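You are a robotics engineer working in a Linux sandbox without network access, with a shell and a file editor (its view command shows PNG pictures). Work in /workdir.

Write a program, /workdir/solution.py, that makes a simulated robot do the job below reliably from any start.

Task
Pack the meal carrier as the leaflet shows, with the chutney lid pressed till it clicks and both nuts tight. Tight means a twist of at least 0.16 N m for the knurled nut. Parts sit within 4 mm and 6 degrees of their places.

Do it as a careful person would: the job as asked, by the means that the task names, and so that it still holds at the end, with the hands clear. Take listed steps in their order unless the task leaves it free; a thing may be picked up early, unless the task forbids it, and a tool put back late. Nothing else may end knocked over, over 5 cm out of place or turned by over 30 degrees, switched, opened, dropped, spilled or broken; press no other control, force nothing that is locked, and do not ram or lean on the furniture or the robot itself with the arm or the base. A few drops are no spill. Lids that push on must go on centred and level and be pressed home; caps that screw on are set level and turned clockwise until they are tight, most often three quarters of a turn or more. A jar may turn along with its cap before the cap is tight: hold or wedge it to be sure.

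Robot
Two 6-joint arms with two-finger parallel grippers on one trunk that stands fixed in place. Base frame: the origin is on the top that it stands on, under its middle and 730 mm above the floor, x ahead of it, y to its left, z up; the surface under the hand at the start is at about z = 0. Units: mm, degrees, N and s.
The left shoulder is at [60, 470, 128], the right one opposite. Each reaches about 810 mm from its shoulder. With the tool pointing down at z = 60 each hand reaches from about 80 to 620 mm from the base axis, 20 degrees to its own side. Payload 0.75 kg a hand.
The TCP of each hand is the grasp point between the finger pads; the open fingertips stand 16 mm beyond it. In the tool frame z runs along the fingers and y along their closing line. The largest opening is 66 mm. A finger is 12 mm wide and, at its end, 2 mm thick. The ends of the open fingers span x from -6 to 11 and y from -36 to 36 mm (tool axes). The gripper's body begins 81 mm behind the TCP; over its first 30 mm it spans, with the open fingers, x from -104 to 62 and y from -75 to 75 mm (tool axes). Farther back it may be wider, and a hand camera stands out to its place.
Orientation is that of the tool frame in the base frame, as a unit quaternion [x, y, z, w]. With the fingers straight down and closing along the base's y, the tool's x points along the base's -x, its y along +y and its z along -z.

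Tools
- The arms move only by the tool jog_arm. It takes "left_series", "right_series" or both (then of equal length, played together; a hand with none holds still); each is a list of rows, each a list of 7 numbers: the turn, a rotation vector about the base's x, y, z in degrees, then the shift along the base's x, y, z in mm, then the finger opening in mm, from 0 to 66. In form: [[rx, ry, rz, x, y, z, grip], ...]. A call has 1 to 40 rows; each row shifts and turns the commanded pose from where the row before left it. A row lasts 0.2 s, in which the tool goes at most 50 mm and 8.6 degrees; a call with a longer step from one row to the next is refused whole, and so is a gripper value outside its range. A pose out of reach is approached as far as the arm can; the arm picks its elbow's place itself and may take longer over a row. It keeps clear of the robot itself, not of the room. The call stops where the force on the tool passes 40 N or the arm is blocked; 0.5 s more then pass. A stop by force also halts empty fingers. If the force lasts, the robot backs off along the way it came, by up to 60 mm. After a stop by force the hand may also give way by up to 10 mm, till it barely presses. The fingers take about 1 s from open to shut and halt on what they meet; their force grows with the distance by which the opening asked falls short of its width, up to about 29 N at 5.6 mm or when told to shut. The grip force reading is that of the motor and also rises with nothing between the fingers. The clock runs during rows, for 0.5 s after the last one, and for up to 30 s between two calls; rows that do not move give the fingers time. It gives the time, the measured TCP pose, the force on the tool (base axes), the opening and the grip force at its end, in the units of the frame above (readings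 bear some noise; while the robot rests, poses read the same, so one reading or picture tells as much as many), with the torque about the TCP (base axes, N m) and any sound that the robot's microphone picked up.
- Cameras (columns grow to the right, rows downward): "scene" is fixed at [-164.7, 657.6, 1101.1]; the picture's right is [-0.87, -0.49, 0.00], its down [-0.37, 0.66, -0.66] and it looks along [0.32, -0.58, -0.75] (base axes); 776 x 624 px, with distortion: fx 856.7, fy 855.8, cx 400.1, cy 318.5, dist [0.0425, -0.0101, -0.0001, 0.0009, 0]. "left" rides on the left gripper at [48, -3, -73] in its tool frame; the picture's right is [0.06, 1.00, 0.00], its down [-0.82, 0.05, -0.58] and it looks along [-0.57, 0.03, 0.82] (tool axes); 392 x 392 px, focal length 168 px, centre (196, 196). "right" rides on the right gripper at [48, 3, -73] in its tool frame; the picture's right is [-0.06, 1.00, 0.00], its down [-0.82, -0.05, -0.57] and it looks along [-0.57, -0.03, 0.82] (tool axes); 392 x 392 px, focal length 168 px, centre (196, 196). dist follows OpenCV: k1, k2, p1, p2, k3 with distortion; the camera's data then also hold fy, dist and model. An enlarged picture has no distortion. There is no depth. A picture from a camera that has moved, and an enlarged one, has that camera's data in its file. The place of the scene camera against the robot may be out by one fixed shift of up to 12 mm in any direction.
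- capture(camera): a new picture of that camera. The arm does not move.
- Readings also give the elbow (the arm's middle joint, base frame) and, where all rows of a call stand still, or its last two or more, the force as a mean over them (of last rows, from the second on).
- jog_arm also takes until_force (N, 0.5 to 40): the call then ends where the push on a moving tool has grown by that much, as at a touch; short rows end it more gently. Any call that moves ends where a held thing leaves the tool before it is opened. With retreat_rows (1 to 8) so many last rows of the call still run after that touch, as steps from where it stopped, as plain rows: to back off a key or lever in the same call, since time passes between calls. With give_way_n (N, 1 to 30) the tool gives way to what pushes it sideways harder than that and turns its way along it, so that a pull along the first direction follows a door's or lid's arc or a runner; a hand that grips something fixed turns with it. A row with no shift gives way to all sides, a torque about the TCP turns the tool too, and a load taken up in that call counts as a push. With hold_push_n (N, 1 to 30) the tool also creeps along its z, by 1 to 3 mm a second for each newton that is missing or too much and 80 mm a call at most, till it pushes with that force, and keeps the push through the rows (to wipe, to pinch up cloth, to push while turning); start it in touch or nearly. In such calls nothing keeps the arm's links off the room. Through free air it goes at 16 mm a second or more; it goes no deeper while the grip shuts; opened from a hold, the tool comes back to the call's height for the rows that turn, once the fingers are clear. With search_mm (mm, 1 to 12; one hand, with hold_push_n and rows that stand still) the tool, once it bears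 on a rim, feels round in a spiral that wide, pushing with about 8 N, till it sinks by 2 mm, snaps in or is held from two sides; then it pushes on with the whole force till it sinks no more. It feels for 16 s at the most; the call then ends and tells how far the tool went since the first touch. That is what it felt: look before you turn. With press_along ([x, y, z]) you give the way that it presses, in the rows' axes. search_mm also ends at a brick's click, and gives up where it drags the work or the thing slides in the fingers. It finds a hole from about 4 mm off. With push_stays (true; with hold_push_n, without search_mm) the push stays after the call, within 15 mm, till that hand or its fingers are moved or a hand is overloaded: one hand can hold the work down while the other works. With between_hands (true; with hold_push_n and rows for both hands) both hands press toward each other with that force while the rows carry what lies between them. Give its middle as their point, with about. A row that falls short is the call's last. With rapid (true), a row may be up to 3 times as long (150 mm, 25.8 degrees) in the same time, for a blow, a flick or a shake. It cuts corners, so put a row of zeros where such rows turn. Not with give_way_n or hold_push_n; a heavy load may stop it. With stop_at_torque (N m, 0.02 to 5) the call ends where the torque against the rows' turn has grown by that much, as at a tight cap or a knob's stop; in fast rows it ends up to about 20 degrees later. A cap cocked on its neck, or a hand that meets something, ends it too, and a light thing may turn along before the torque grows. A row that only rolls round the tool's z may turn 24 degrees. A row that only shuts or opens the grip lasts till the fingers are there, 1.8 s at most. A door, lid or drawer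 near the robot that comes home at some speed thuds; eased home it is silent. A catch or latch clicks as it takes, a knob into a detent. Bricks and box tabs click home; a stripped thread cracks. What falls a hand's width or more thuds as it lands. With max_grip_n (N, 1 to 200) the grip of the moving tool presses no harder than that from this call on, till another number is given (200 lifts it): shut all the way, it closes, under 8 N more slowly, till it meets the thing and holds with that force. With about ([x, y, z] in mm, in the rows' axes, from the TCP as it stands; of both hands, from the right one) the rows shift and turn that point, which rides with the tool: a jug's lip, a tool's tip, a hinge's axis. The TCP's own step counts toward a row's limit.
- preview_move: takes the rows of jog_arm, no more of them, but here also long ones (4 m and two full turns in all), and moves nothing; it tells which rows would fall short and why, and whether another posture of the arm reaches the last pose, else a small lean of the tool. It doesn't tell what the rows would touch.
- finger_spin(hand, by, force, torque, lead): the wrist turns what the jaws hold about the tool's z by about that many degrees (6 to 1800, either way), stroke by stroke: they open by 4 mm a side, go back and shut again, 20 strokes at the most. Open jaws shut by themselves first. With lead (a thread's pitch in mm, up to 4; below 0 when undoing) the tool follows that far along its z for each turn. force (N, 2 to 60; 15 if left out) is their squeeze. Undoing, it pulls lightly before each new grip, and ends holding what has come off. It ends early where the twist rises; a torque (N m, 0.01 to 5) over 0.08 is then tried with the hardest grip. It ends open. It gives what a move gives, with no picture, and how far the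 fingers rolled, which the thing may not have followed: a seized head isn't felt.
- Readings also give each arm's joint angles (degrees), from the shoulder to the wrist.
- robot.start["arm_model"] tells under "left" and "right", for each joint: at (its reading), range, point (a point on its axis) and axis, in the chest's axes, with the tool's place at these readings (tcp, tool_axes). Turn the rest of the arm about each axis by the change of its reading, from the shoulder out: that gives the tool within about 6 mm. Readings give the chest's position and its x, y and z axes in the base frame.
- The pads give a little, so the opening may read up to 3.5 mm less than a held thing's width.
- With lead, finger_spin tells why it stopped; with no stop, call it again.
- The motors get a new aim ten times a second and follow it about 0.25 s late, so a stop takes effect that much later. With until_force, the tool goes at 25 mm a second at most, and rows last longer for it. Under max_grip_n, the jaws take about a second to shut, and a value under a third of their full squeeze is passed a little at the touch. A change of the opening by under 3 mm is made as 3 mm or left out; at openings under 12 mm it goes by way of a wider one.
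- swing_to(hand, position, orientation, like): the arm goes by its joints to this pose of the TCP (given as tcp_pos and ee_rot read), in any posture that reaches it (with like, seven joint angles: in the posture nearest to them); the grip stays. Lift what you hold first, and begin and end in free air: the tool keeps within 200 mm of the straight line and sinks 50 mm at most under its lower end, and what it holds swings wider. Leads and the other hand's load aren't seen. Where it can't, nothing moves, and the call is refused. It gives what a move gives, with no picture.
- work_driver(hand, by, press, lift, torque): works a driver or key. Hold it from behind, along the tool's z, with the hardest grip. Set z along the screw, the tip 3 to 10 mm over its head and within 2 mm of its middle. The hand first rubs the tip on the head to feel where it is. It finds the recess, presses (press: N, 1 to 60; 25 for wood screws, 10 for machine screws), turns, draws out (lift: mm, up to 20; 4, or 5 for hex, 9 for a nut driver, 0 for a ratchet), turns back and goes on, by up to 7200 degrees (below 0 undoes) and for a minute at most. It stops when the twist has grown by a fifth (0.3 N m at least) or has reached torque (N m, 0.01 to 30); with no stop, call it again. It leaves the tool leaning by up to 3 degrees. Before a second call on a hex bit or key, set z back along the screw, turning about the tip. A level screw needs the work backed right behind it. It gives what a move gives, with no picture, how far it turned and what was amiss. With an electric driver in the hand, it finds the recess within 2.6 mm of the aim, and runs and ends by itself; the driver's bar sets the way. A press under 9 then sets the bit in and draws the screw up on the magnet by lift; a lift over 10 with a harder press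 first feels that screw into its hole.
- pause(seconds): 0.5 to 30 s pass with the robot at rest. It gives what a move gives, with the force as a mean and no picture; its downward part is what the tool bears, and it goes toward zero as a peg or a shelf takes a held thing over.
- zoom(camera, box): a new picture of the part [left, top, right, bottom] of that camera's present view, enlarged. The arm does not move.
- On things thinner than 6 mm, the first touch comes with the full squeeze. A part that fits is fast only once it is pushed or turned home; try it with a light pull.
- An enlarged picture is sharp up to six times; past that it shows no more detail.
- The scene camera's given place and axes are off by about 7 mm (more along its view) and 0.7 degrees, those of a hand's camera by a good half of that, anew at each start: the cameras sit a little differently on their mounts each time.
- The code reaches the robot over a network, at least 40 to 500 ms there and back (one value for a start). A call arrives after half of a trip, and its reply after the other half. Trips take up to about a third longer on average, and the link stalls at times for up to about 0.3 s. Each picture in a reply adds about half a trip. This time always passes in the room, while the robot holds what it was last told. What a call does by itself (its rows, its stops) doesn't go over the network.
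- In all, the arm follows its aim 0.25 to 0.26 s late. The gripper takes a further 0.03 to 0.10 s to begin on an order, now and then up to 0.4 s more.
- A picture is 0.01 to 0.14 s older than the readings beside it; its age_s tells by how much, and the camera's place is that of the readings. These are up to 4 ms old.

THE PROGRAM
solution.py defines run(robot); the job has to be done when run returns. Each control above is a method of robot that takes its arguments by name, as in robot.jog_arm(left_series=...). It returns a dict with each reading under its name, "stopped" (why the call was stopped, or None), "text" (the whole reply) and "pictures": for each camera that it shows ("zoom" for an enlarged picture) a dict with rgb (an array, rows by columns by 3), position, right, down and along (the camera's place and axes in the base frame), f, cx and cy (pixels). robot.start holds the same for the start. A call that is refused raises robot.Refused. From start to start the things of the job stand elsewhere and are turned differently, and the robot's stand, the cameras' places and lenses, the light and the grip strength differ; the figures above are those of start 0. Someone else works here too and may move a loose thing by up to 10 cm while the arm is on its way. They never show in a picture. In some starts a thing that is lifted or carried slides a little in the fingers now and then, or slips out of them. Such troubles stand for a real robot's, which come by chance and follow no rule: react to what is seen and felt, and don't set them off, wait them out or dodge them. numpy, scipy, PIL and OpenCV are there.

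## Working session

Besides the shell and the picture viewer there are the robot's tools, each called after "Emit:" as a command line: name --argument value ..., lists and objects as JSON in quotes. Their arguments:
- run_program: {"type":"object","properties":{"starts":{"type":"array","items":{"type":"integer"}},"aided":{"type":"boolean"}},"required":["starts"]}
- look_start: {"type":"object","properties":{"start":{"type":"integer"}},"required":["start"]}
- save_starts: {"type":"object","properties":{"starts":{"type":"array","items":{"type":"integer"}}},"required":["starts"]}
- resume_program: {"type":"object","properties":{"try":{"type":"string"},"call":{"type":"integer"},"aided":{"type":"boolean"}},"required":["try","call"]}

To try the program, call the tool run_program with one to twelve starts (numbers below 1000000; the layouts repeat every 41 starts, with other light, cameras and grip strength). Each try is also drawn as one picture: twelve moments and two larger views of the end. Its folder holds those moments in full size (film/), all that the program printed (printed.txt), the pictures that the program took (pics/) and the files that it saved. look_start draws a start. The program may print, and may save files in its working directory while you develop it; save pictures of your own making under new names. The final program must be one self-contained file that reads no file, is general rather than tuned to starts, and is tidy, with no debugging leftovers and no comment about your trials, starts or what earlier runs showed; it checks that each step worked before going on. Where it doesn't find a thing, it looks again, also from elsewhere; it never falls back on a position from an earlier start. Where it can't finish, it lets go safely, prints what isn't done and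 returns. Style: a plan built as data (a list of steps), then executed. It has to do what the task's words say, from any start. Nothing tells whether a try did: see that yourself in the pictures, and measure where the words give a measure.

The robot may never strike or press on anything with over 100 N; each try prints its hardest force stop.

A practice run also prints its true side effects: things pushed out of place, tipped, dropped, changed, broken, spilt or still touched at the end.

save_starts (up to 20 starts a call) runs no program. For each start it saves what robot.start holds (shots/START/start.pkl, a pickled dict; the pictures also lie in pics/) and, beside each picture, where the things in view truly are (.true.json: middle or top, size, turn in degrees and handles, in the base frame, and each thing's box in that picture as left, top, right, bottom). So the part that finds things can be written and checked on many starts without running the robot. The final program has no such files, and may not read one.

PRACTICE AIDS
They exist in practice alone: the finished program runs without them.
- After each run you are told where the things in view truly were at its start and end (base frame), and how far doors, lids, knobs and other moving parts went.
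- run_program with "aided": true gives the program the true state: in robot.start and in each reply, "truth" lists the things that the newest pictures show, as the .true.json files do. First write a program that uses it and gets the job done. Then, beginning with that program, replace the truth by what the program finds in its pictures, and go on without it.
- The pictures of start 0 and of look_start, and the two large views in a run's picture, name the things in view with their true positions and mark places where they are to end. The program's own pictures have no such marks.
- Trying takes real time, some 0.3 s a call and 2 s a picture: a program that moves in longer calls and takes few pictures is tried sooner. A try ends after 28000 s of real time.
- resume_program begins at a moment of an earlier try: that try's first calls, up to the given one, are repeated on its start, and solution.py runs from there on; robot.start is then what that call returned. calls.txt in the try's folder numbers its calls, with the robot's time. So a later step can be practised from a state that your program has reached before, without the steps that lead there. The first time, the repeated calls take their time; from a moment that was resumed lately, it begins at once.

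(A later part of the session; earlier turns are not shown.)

Emit:
run_program --starts '[1,2,4,5,7,8,9,10,11,12]' --aided true

```text
start 1: the program ran to its end; ended at 25 s after 9 calls; force stops 0; side effects: none; picture: runs/019_start1/film.png
truly, at the start (base frame, mm): meal carrier frame middle [352.0, -36.0, 84.0], turned -86.0 degrees; rice meal tin middle [235.0, 251.0, 25.0], turned -90.0 degrees; lentil meal tin middle [237.0, -367.0, 25.0], turned -95.0 degrees; date meal tin middle [385.0, 250.0, 25.0], turned -90.0 degrees; chutney pot middle [304.0, 115.0, 17.0], turned -90.0 degrees; meal carrier lid middle [370.0, -380.0, 12.0], turned -95.0 degrees; carrying handle middle [465.0, -373.0, 28.0], turned -95.0 degrees; carrier spoon middle [409.0, 110.0, 67.0], turned -90.0 degrees; chutney lid middle [204.0, 116.0, 12.0], turned -90.0 degrees; knurled nut middle [253.0, -233.0, 12.0], turned -95.0 degrees; knurled nut middle [353.0, -242.0, 12.0], turned -95.0 degrees; meal tin tray middle [310.0, 215.0, 17.0], turned -90.0 degrees; carrier parts tray middle [333.0, -341.0, 6.0], turned -95.0 degrees; meal carrier leaflet middle [626.0, -80.0, 133.0], turned -89.0 degrees
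truly, at the end (base frame, mm): meal carrier frame middle [352.0, -36.0, 84.0], turned -86.0 degrees; rice meal tin middle [235.0, 251.0, 25.0], turned -90.0 degrees; lentil meal tin middle [237.0, -367.0, 25.0], turned -95.0 degrees; date meal tin middle [385.0, 250.0, 25.0], turned -90.0 degrees; chutney pot middle [304.0, 115.0, 17.0], turned -90.0 degrees; meal carrier lid middle [370.0, -380.0, 12.0], turned -95.0 degrees; carrying handle middle [465.0, -373.0, 28.0], turned -95.0 degrees; carrier spoon middle [409.0, 110.0, 67.0], turned -90.0 degrees; chutney lid middle [204.0, 116.0, 12.0], turned -90.0 degrees; knurled nut middle [253.0, -233.0, 12.0], turned -95.0 degrees; knurled nut middle [353.0, -242.0, 12.0], turned -95.0 degrees; meal tin tray middle [310.0, 215.0, 17.0], turned -90.0 degrees; carrier parts tray middle [333.0, -341.0, 6.0], turned -95.0 degrees; meal carrier leaflet middle [626.0, -80.0, 133.0], turned -89.0 degrees
elf,*a,**k: fn(old,self,*a,**k))
                                                               ~~^^^^^^^^^^^^^^^^^
  File "solution.py", line 1738, in _
    if i not in _STATES: _save(self,i)
                         ~~~~~^^^^^^^^
  File "solution.py", line 1722, in _save
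    _STATES[i]=st;pickle.dump(_STATES,open('states.pkl','wb'))
                  ~~~~~~~~~~~^^^^^^^^^^^^^^^^^^^^^^^^^^^^^^^^^
_pickle.PicklingError: Can't pickle <class '<run_path>.Part'>: import of module '<run_path>' failed

calls 9 pics 4 cpu 8

start 2: the program ran to its end; ended at 26 s after 9 calls; force stops 0; side effects: none; picture: runs/019_start2/film.png
truly, at the start (base frame, mm): meal carrier frame middle [339.0, -50.0, 84.0], turned -98.0 degrees; rice meal tin middle [248.0, 254.0, 25.0], turned -91.0 degrees; lentil meal tin middle [246.0, -359.0, 25.0], turned -92.0 degrees; date meal tin middle [398.0, 253.0, 25.0], turned -91.0 degrees; chutney pot middle [317.0, 118.0, 17.0], turned -91.0 degrees; meal carrier lid middle [380.0, -365.0, 12.0], turned -92.0 degrees; carrying handle middle [475.0, -353.0, 28.0], turned -92.0 degrees; carrier spoon middle [422.0, 112.0, 67.0], turned -91.0 degrees; chutney lid middle [217.0, 119.0, 12.0], turned -91.0 degrees; knurled nut middle [255.0, -225.0, 12.0], turned -92.0 degrees; knurled nut middle [355.0, -228.0, 12.0], turned -92.0 degrees; meal tin tray middle [323.0, 218.0, 17.0], turned -91.0 degrees; carrier parts tray middle [342.0, -328.0, 6.0], turned -92.0 degrees; meal carrier leaflet middle [623.0, -23.0, 133.0], turned -89.0 degrees
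truly, at the end (base frame, mm): meal carrier frame middle [339.0, -50.0, 84.0], turned -98.0 degrees; rice meal tin middle [248.0, 254.0, 25.0], turned -91.0 degrees; lentil meal tin middle [246.0, -359.0, 25.0], turned -92.0 degrees; date meal tin middle [398.0, 253.0, 25.0], turned -91.0 degrees; chutney pot middle [317.0, 118.0, 17.0], turned -91.0 degrees; meal carrier lid middle [380.0, -365.0, 12.0], turned -92.0 degrees; carrying handle middle [475.0, -353.0, 28.0], turned -92.0 degrees; carrier spoon middle [422.0, 112.0, 67.0], turned -91.0 degrees; chutney lid middle [217.0, 119.0, 12.0], turned -91.0 degrees; knurled nut middle [255.0, -225.0, 12.0], turned -92.0 degrees; knurled nut middle [355.0, -228.0, 12.0], turned -92.0 degrees; meal tin tray middle [323.0, 218.0, 17.0], turned -91.0 degrees; carrier parts tray middle [342.0, -328.0, 6.0], turned -92.0 degrees; meal carrier leaflet middle [623.0, -23.0, 133.0], turned -89.0 degrees
elf,*a,**k: fn(old,self,*a,**k))
                                                               ~~^^^^^^^^^^^^^^^^^
  File "solution.py", line 1738, in _
    if i not in _STATES: _save(self,i)
                         ~~~~~^^^^^^^^
  File "solution.py", line 1722, in _save
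    _STATES[i]=st;pickle.dump(_STATES,open('states.pkl','wb'))
                  ~~~~~~~~~~~^^^^^^^^^^^^^^^^^^^^^^^^^^^^^^^^^
_pickle.PicklingError: Can't pickle <class '<run_path>.Part'>: import of module '<run_path>' failed

calls 9 pics 4 cpu 9

start 4: the program ran to its end; ended at 26 s after 9 calls; force stops 0; side effects: none; picture: runs/019_start4/film.png
truly, at the start (base frame, mm): meal carrier frame middle [363.0, -64.0, 84.0], turned -66.0 degrees; rice meal tin middle [256.0, 250.0, 25.0], turned -95.0 degrees; lentil meal tin middle [229.0, -375.0, 25.0], turned -92.0 degrees; date meal tin middle [406.0, 238.0, 25.0], turned -95.0 degrees; chutney pot middle [315.0, 110.0, 17.0], turned -95.0 degrees; meal carrier lid middle [363.0, -378.0, 12.0], turned -92.0 degrees; carrying handle middle [458.0, -366.0, 28.0], turned -92.0 degrees; carrier spoon middle [419.0, 96.0, 67.0], turned -95.0 degrees; chutney lid middle [215.0, 118.0, 12.0], turned -95.0 degrees; knurled nut middle [237.0, -240.0, 12.0], turned -92.0 degrees; knurled nut middle [337.0, -242.0, 12.0], turned -92.0 degrees; meal tin tray middle [328.0, 209.0, 17.0], turned -95.0 degrees; carrier parts tray middle [324.0, -342.0, 6.0], turned -92.0 degrees
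truly, at the end (base frame, mm): meal carrier frame middle [363.0, -64.0, 84.0], turned -66.0 degrees; rice meal tin middle [256.0, 250.0, 25.0], turned -95.0 degrees; lentil meal tin middle [229.0, -375.0, 25.0], turned -92.0 degrees; date meal tin middle [406.0, 238.0, 25.0], turned -95.0 degrees; chutney pot middle [315.0, 110.0, 17.0], turned -95.0 degrees; meal carrier lid middle [363.0, -378.0, 12.0], turned -92.0 degrees; carrying handle middle [458.0, -366.0, 28.0], turned -92.0 degrees; carrier spoon middle [419.0, 96.0, 67.0], turned -95.0 degrees; chutney lid middle [215.0, 118.0, 12.0], turned -95.0 degrees; knurled nut middle [237.0, -240.0, 12.0], turned -92.0 degrees; knurled nut middle [337.0, -242.0, 12.0], turned -92.0 degrees; meal tin tray middle [328.0, 209.0, 17.0], turned -95.0 degrees; carrier parts tray middle [324.0, -342.0, 6.0], turned -92.0 degrees; meal carrier leaflet middle [625.0, -21.0, 133.0], turned -87.0 degrees
elf,*a,**k: fn(old,self,*a,**k))
                                                               ~~^^^^^^^^^^^^^^^^^
  File "solution.py", line 1738, in _
    if i not in _STATES: _save(self,i)
                         ~~~~~^^^^^^^^
  File "solution.py", line 1722, in _save
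    _STATES[i]=st;pickle.dump(_STATES,open('states.pkl','wb'))
                  ~~~~~~~~~~~^^^^^^^^^^^^^^^^^^^^^^^^^^^^^^^^^
_pickle.PicklingError: Can't pickle <class '<run_path>.Part'>: import of module '<run_path>' failed

calls 9 pics 4 cpu 9

start 5: the program ran to its end; ended at 25 s after 9 calls; force stops 0; side effects: none; picture: runs/019_start5/film.png
truly, at the start (base frame, mm): meal carrier frame middle [344.0, -87.0, 84.0], turned -90.0 degrees; rice meal tin middle [246.0, 243.0, 25.0], turned -90.0 degrees; lentil meal tin middle [236.0, -365.0, 25.0], turned -91.0 degrees; date meal tin middle [396.0, 242.0, 25.0], turned -90.0 degrees; chutney pot middle [316.0, 107.0, 17.0], turned -90.0 degrees; meal carrier lid middle [370.0, -368.0, 12.0], turned -91.0 degrees; carrying handle middle [464.0, -354.0, 28.0], turned -91.0 degrees; carrier spoon middle [421.0, 102.0, 67.0], turned -90.0 degrees; chutney lid middle [216.0, 108.0, 12.0], turned -90.0 degrees; knurled nut middle [242.0, -231.0, 12.0], turned -91.0 degrees; knurled nut middle [342.0, -232.0, 12.0], turned -91.0 degrees; carrier parts tray middle [331.0, -332.0, 6.0], turned -91.0 degrees; meal tin tray middle [321.0, 207.0, 17.0], turned -90.0 degrees; meal carrier leaflet middle [608.0, -67.0, 133.0], turned -91.0 degrees
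truly, at the end (base frame, mm): meal carrier frame middle [344.0, -87.0, 84.0], turned -90.0 degrees; rice meal tin middle [246.0, 243.0, 25.0], turned -90.0 degrees; lentil meal tin middle [236.0, -365.0, 25.0], turned -91.0 degrees; date meal tin middle [396.0, 242.0, 25.0], turned -90.0 degrees; chutney pot middle [316.0, 107.0, 17.0], turned -90.0 degrees; meal carrier lid middle [370.0, -368.0, 12.0], turned -91.0 degrees; carrying handle middle [464.0, -354.0, 28.0], turned -91.0 degrees; carrier spoon middle [421.0, 102.0, 67.0], turned -90.0 degrees; chutney lid middle [216.0, 108.0, 12.0], turned -90.0 degrees; knurled nut middle [242.0, -231.0, 12.0], turned -91.0 degrees; knurled nut middle [342.0, -232.0, 12.0], turned -91.0 degrees; meal tin tray middle [321.0, 207.0, 17.0], turned -90.0 degrees; carrier parts tray middle [331.0, -332.0, 6.0], turned -91.0 degrees; meal carrier leaflet middle [608.0, -67.0, 133.0], turned -91.0 degrees
elf,*a,**k: fn(old,self,*a,**k))
                                                               ~~^^^^^^^^^^^^^^^^^
  File "solution.py", line 1738, in _
    if i not in _STATES: _save(self,i)
                         ~~~~~^^^^^^^^
  File "solution.py", line 1722, in _save
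    _STATES[i]=st;pickle.dump(_STATES,open('states.pkl','wb'))
                  ~~~~~~~~~~~^^^^^^^^^^^^^^^^^^^^^^^^^^^^^^^^^
_pickle.PicklingError: Can't pickle <class '<run_path>.Part'>: import of module '<run_path>' failed

calls 9 pics 4 cpu 8

start 7: the program ran to its end; ended at 26 s after 9 calls; force stops 0; side effects: none; picture: runs/019_start7/film.png
truly, at the start (base frame, mm): meal carrier frame middle [356.0, -71.0, 84.0], turned -99.0 degrees; rice meal tin middle [229.0, 242.0, 25.0], turned -81.0 degrees; lentil meal tin middle [240.0, -373.0, 25.0], turned -90.0 degrees; date meal tin middle [378.0, 266.0, 25.0], turned -81.0 degrees; chutney pot middle [319.0, 120.0, 17.0], turned -81.0 degrees; meal carrier lid middle [374.0, -374.0, 12.0], turned -90.0 degrees; carrying handle middle [468.0, -359.0, 28.0], turned -90.0 degrees; carrier spoon middle [424.0, 131.0, 67.0], turned -81.0 degrees; chutney lid middle [221.0, 104.0, 12.0], turned -81.0 degrees; knurled nut middle [245.0, -238.0, 12.0], turned -90.0 degrees; knurled nut middle [345.0, -238.0, 12.0], turned -90.0 degrees; carrier parts tray middle [334.0, -338.0, 6.0], turned -90.0 degrees; meal tin tray middle [309.0, 219.0, 17.0], turned -81.0 degrees; meal carrier leaflet middle [618.0, -81.0, 133.0], turned -88.0 degrees
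truly, at the end (base frame, mm): meal carrier frame middle [356.0, -71.0, 84.0], turned -99.0 degrees; rice meal tin middle [229.0, 242.0, 25.0], turned -81.0 degrees; lentil meal tin middle [240.0, -373.0, 25.0], turned -90.0 degrees; date meal tin middle [378.0, 266.0, 25.0], turned -81.0 degrees; chutney pot middle [319.0, 120.0, 17.0], turned -81.0 degrees; meal carrier lid middle [374.0, -374.0, 12.0], turned -90.0 degrees; carrying handle middle [468.0, -359.0, 28.0], turned -90.0 degrees; carrier spoon middle [424.0, 131.0, 67.0], turned -81.0 degrees; chutney lid middle [221.0, 104.0, 12.0], turned -81.0 degrees; knurled nut middle [245.0, -238.0, 12.0], turned -90.0 degrees; knurled nut middle [345.0, -238.0, 12.0], turned -90.0 degrees; meal tin tray middle [309.0, 219.0, 17.0], turned -81.0 degrees; carrier parts tray middle [334.0, -338.0, 6.0], turned -90.0 degrees; meal carrier leaflet middle [618.0, -81.0, 133.0], turned -88.0 degrees
elf,*a,**k: fn(old,self,*a,**k))
                                                               ~~^^^^^^^^^^^^^^^^^
  File "solution.py", line 1738, in _
    if i not in _STATES: _save(self,i)
                         ~~~~~^^^^^^^^
  File "solution.py", line 1722, in _save
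    _STATES[i]=st;pickle.dump(_STATES,open('states.pkl','wb'))
                  ~~~~~~~~~~~^^^^^^^^^^^^^^^^^^^^^^^^^^^^^^^^^
_pickle.PicklingError: Can't pickle <class '<run_path>.Part'>: import of module '<run_path>' failed

calls 9 pics 4 cpu 7

start 8: the program ran to its end; ended at 25 s after 9 calls; force stops 0; side effects: none; picture: runs/019_start8/film.png
truly, at the start (base frame, mm): meal carrier frame middle [348.0, -49.0, 84.0], turned -94.0 degrees; rice meal tin middle [250.0, 243.0, 25.0], turned -90.0 degrees; lentil meal tin middle [244.0, -374.0, 25.0], turned -91.0 degrees; date meal tin middle [400.0, 242.0, 25.0], turned -90.0 degrees; chutney pot middle [319.0, 108.0, 17.0], turned -90.0 degrees; meal carrier lid middle [378.0, -376.0, 12.0], turned -91.0 degrees; carrying handle middle [472.0, -362.0, 28.0], turned -91.0 degrees; carrier spoon middle [424.0, 102.0, 67.0], turned -90.0 degrees; chutney lid middle [219.0, 108.0, 12.0], turned -90.0 degrees; knurled nut middle [250.0, -239.0, 12.0], turned -91.0 degrees; knurled nut middle [350.0, -241.0, 12.0], turned -91.0 degrees; meal tin tray middle [324.0, 208.0, 17.0], turned -90.0 degrees; carrier parts tray middle [339.0, -340.0, 6.0], turned -91.0 degrees; meal carrier leaflet middle [626.0, -84.0, 133.0], turned -91.0 degrees
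truly, at the end (base frame, mm): meal carrier frame middle [348.0, -49.0, 84.0], turned -94.0 degrees; rice meal tin middle [250.0, 243.0, 25.0], turned -90.0 degrees; lentil meal tin middle [244.0, -374.0, 25.0], turned -91.0 degrees; date meal tin middle [400.0, 242.0, 25.0], turned -90.0 degrees; chutney pot middle [319.0, 108.0, 17.0], turned -90.0 degrees; meal carrier lid middle [378.0, -376.0, 12.0], turned -91.0 degrees; carrying handle middle [472.0, -362.0, 28.0], turned -91.0 degrees; carrier spoon middle [424.0, 102.0, 67.0], turned -90.0 degrees; chutney lid middle [219.0, 108.0, 12.0], turned -90.0 degrees; knurled nut middle [250.0, -239.0, 12.0], turned -91.0 degrees; knurled nut middle [350.0, -241.0, 12.0], turned -91.0 degrees; meal tin tray middle [324.0, 208.0, 17.0], turned -90.0 degrees; carrier parts tray middle [339.0, -340.0, 6.0], turned -91.0 degrees; meal carrier leaflet middle [626.0, -84.0, 133.0], turned -91.0 degrees
elf,*a,**k: fn(old,self,*a,**k))
                                                               ~~^^^^^^^^^^^^^^^^^
  File "solution.py", line 1738, in _
    if i not in _STATES: _save(self,i)
                         ~~~~~^^^^^^^^
  File "solution.py", line 1722, in _save
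    _STATES[i]=st;pickle.dump(_STATES,open('states.pkl','wb'))
                  ~~~~~~~~~~~^^^^^^^^^^^^^^^^^^^^^^^^^^^^^^^^^
_pickle.PicklingError: Can't pickle <class '<run_path>.Part'>: import of module '<run_path>' failed

calls 9 pics 4 cpu 9

start 9: the program ran to its end; ended at 27 s after 9 calls; force stops 0; side effects: none; picture: runs/019_start9/film.png
truly, at the start (base frame, mm): meal carrier frame middle [380.0, -5.0, 84.0], turned -103.0 degrees; rice meal tin middle [268.0, 296.0, 25.0], turned -92.0 degrees; lentil meal tin middle [231.0, -302.0, 25.0], turned -94.0 degrees; date meal tin middle [418.0, 292.0, 25.0], turned -92.0 degrees; chutney pot middle [334.0, 159.0, 17.0], turned -92.0 degrees; meal carrier lid middle [364.0, -311.0, 12.0], turned -94.0 degrees; carrying handle middle [459.0, -302.0, 28.0], turned -94.0 degrees; carrier spoon middle [438.0, 151.0, 67.0], turned -92.0 degrees; chutney lid middle [234.0, 162.0, 12.0], turned -92.0 degrees; knurled nut middle [243.0, -167.0, 12.0], turned -94.0 degrees; knurled nut middle [343.0, -174.0, 12.0], turned -94.0 degrees; meal tin tray middle [342.0, 259.0, 17.0], turned -92.0 degrees; carrier parts tray middle [327.0, -273.0, 6.0], turned -94.0 degrees; meal carrier leaflet middle [625.0, -10.0, 133.0], turned -90.0 degrees
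truly, at the end (base frame, mm): meal carrier frame middle [380.0, -5.0, 84.0], turned -103.0 degrees; rice meal tin middle [268.0, 296.0, 25.0], turned -92.0 degrees; lentil meal tin middle [231.0, -302.0, 25.0], turned -94.0 degrees; date meal tin middle [418.0, 292.0, 25.0], turned -92.0 degrees; chutney pot middle [334.0, 159.0, 17.0], turned -92.0 degrees; meal carrier lid middle [364.0, -311.0, 12.0], turned -94.0 degrees; carrying handle middle [459.0, -302.0, 28.0], turned -94.0 degrees; carrier spoon middle [438.0, 151.0, 67.0], turned -92.0 degrees; chutney lid middle [234.0, 162.0, 12.0], turned -92.0 degrees; knurled nut middle [243.0, -167.0, 12.0], turned -94.0 degrees; knurled nut middle [343.0, -174.0, 12.0], turned -94.0 degrees; meal tin tray middle [342.0, 259.0, 17.0], turned -92.0 degrees; carrier parts tray middle [327.0, -273.0, 6.0], turned -94.0 degrees; meal carrier leaflet middle [625.0, -10.0, 133.0], turned -90.0 degrees
elf,*a,**k: fn(old,self,*a,**k))
                                                               ~~^^^^^^^^^^^^^^^^^
  File "solution.py", line 1738, in _
    if i not in _STATES: _save(self,i)
                         ~~~~~^^^^^^^^
  File "solution.py", line 1722, in _save
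    _STATES[i]=st;pickle.dump(_STATES,open('states.pkl','wb'))
                  ~~~~~~~~~~~^^^^^^^^^^^^^^^^^^^^^^^^^^^^^^^^^
_pickle.PicklingError: Can't pickle <class '<run_path>.Part'>: import of module '<run_path>' failed

calls 9 pics 4 cpu 7

start 10: the program ran to its end; ended at 27 s after 9 calls; force stops 0; side effects: none; picture: runs/019_start10/film.png
truly, at the start (base frame, mm): meal carrier frame middle [338.0, -52.0, 84.0], turned -105.0 degrees; rice meal tin middle [265.0, 255.0, 25.0], turned -90.0 degrees; lentil meal tin middle [232.0, -375.0, 25.0], turned -91.0 degrees; date meal tin middle [415.0, 255.0, 25.0], turned -90.0 degrees; chutney pot middle [335.0, 120.0, 17.0], turned -90.0 degrees; meal carrier lid middle [366.0, -376.0, 12.0], turned -91.0 degrees; carrying handle middle [460.0, -363.0, 28.0], turned -91.0 degrees; carrier spoon middle [440.0, 115.0, 67.0], turned -90.0 degrees; chutney lid middle [235.0, 120.0, 12.0], turned -90.0 degrees; knurled nut middle [238.0, -240.0, 12.0], turned -91.0 degrees; knurled nut middle [338.0, -241.0, 12.0], turned -91.0 degrees; carrier parts tray middle [327.0, -341.0, 6.0], turned -91.0 degrees; meal tin tray middle [340.0, 220.0, 17.0], turned -90.0 degrees; meal carrier leaflet middle [623.0, -89.0, 133.0], turned -91.0 degrees
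truly, at the end (base frame, mm): meal carrier frame middle [338.0, -52.0, 84.0], turned -105.0 degrees; rice meal tin middle [265.0, 255.0, 25.0], turned -90.0 degrees; lentil meal tin middle [232.0, -375.0, 25.0], turned -91.0 degrees; date meal tin middle [415.0, 255.0, 25.0], turned -90.0 degrees; chutney pot middle [335.0, 120.0, 17.0], turned -90.0 degrees; meal carrier lid middle [366.0, -376.0, 12.0], turned -91.0 degrees; carrying handle middle [460.0, -363.0, 28.0], turned -91.0 degrees; carrier spoon middle [440.0, 115.0, 67.0], turned -90.0 degrees; chutney lid middle [235.0, 120.0, 12.0], turned -90.0 degrees; knurled nut middle [238.0, -240.0, 12.0], turned -91.0 degrees; knurled nut middle [338.0, -241.0, 12.0], turned -91.0 degrees; meal tin tray middle [340.0, 220.0, 17.0], turned -90.0 degrees; carrier parts tray middle [327.0, -341.0, 6.0], turned -91.0 degrees; meal carrier leaflet middle [623.0, -89.0, 133.0], turned -91.0 degrees
elf,*a,**k: fn(old,self,*a,**k))
                                                               ~~^^^^^^^^^^^^^^^^^
  File "solution.py", line 1738, in _
    if i not in _STATES: _save(self,i)
                         ~~~~~^^^^^^^^
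  File "solution.py", line 1722, in _save
    _STATES[i]=st;pickle.dump(_STATES,open('states.pkl','wb'))
                  ~~~~~~~~~~~^^^^^^^^^^^^^^^^^^^^^^^^^^^^^^^^^
_pickle.PicklingError: Can't pickle <class '<run_path>.Part'>: import of module '<run_path>' failed

calls 9 pics 4 cpu 10

start 11: the program ran to its end; ended at 25 s after 9 calls; force stops 0; side effects: none; picture: runs/019_start11/film.png
truly, at the start (base frame, mm): meal carrier frame middle [344.0, -65.0, 84.0], turned -97.0 degrees; rice meal tin middle [260.0, 234.0, 25.0], turned -90.0 degrees; lentil meal tin middle [247.0, -374.0, 25.0], turned -88.0 degrees; date meal tin middle [410.0, 235.0, 25.0], turned -90.0 degrees; chutney pot middle [330.0, 100.0, 17.0], turned -90.0 degrees; meal carrier lid middle [381.0, -370.0, 12.0], turned -88.0 degrees; carrying handle middle [475.0, -352.0, 28.0], turned -88.0 degrees; carrier spoon middle [435.0, 95.0, 67.0], turned -90.0 degrees; chutney lid middle [230.0, 99.0, 12.0], turned -90.0 degrees; knurled nut middle [247.0, -239.0, 12.0], turned -88.0 degrees; knurled nut middle [347.0, -236.0, 12.0], turned -88.0 degrees; meal tin tray middle [335.0, 200.0, 17.0], turned -90.0 degrees; meal carrier leaflet middle [615.0, -90.0, 133.0], turned -89.0 degrees; carrier parts tray middle [340.0, -336.0, 6.0], turned -88.0 degrees
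truly, at the end (base frame, mm): meal carrier frame middle [344.0, -65.0, 84.0], turned -97.0 degrees; rice meal tin middle [260.0, 234.0, 25.0], turned -90.0 degrees; lentil meal tin middle [247.0, -374.0, 25.0], turned -88.0 degrees; date meal tin middle [410.0, 235.0, 25.0], turned -90.0 degrees; chutney pot middle [330.0, 100.0, 17.0], turned -90.0 degrees; meal carrier lid middle [381.0, -370.0, 12.0], turned -88.0 degrees; carrying handle middle [475.0, -352.0, 28.0], turned -88.0 degrees; carrier spoon middle [435.0, 95.0, 67.0], turned -90.0 degrees; chutney lid middle [230.0, 99.0, 12.0], turned -90.0 degrees; knurled nut middle [247.0, -239.0, 12.0], turned -88.0 degrees; knurled nut middle [347.0, -236.0, 12.0], turned -88.0 degrees; meal tin tray middle [335.0, 200.0, 17.0], turned -90.0 degrees; carrier parts tray middle [340.0, -336.0, 6.0], turned -88.0 degrees
elf,*a,**k: fn(old,self,*a,**k))
                                                               ~~^^^^^^^^^^^^^^^^^
  File "solution.py", line 1738, in _
    if i not in _STATES: _save(self,i)
                         ~~~~~^^^^^^^^
  File "solution.py", line 1722, in _save
    _STATES[i]=st;pickle.dump(_STATES,open('states.pkl','wb'))
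                  ~~~~~~~~~~~^^^^^^^^^^^^^^^^^^^^^^^^^^^^^^^^^
_pickle.PicklingError: Can't pickle <class '<run_path>.Part'>: import of module '<run_path>' failed

calls 9 pics 4 cpu 9

start 12: the program ran to its end; ended at 29 s after 9 calls; force stops 0; side effects: none; picture: runs/019_start12/film.png
truly, at the start (base frame, mm): meal carrier frame middle [380.0, -54.0, 84.0], turned -101.0 degrees; rice meal tin middle [243.0, 252.0, 25.0], turned -91.0 degrees; lentil meal tin middle [247.0, -358.0, 25.0], turned -95.0 degrees; date meal tin middle [393.0, 249.0, 25.0], turned -91.0 degrees; chutney pot middle [311.0, 116.0, 17.0], turned -91.0 degrees; meal carrier lid middle [381.0, -370.0, 12.0], turned -95.0 degrees; carrying handle middle [476.0, -364.0, 28.0], turned -95.0 degrees; carrier spoon middle [416.0, 109.0, 67.0], turned -91.0 degrees; chutney lid middle [211.0, 117.0, 12.0], turned -91.0 degrees; knurled nut middle [263.0, -224.0, 12.0], turned -95.0 degrees; knurled nut middle [363.0, -233.0, 12.0], turned -95.0 degrees; carrier parts tray middle [344.0, -332.0, 6.0], turned -95.0 degrees; meal carrier leaflet middle [626.0, -43.0, 133.0], turned -91.0 degrees
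truly, at the end (base frame, mm): meal carrier frame middle [380.0, -54.0, 84.0], turned -101.0 degrees; rice meal tin middle [243.0, 252.0, 25.0], turned -91.0 degrees; lentil meal tin middle [247.0, -358.0, 25.0], turned -95.0 degrees; date meal tin middle [393.0, 249.0, 25.0], turned -91.0 degrees; chutney pot middle [311.0, 116.0, 17.0], turned -91.0 degrees; meal carrier lid middle [381.0, -370.0, 12.0], turned -95.0 degrees; carrying handle middle [476.0, -364.0, 28.0], turned -95.0 degrees; carrier spoon middle [416.0, 109.0, 67.0], turned -91.0 degrees; chutney lid middle [211.0, 117.0, 12.0], turned -91.0 degrees; knurled nut middle [263.0, -224.0, 12.0], turned -95.0 degrees; knurled nut middle [363.0, -233.0, 12.0], turned -95.0 degrees; meal tin tray middle [318.0, 215.0, 17.0], turned -91.0 degrees; carrier parts tray middle [344.0, -332.0, 6.0], turned -95.0 degrees; meal carrier leaflet middle [626.0, -43.0, 133.0], turned -91.0 degrees
elf,*a,**k: fn(old,self,*a,**k))
                                                               ~~^^^^^^^^^^^^^^^^^
  File "solution.py", line 1738, in _
    if i not in _STATES: _save(self,i)
                         ~~~~~^^^^^^^^
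  File "solution.py", line 1722, in _save
    _STATES[i]=st;pickle.dump(_STATES,open('states.pkl','wb'))
                  ~~~~~~~~~~~^^^^^^^^^^^^^^^^^^^^^^^^^^^^^^^^^
_pickle.PicklingError: Can't pickle <class '<run_path>.Part'>: import of module '<run_path>' failed

calls 9 pics 4 cpu 8
```

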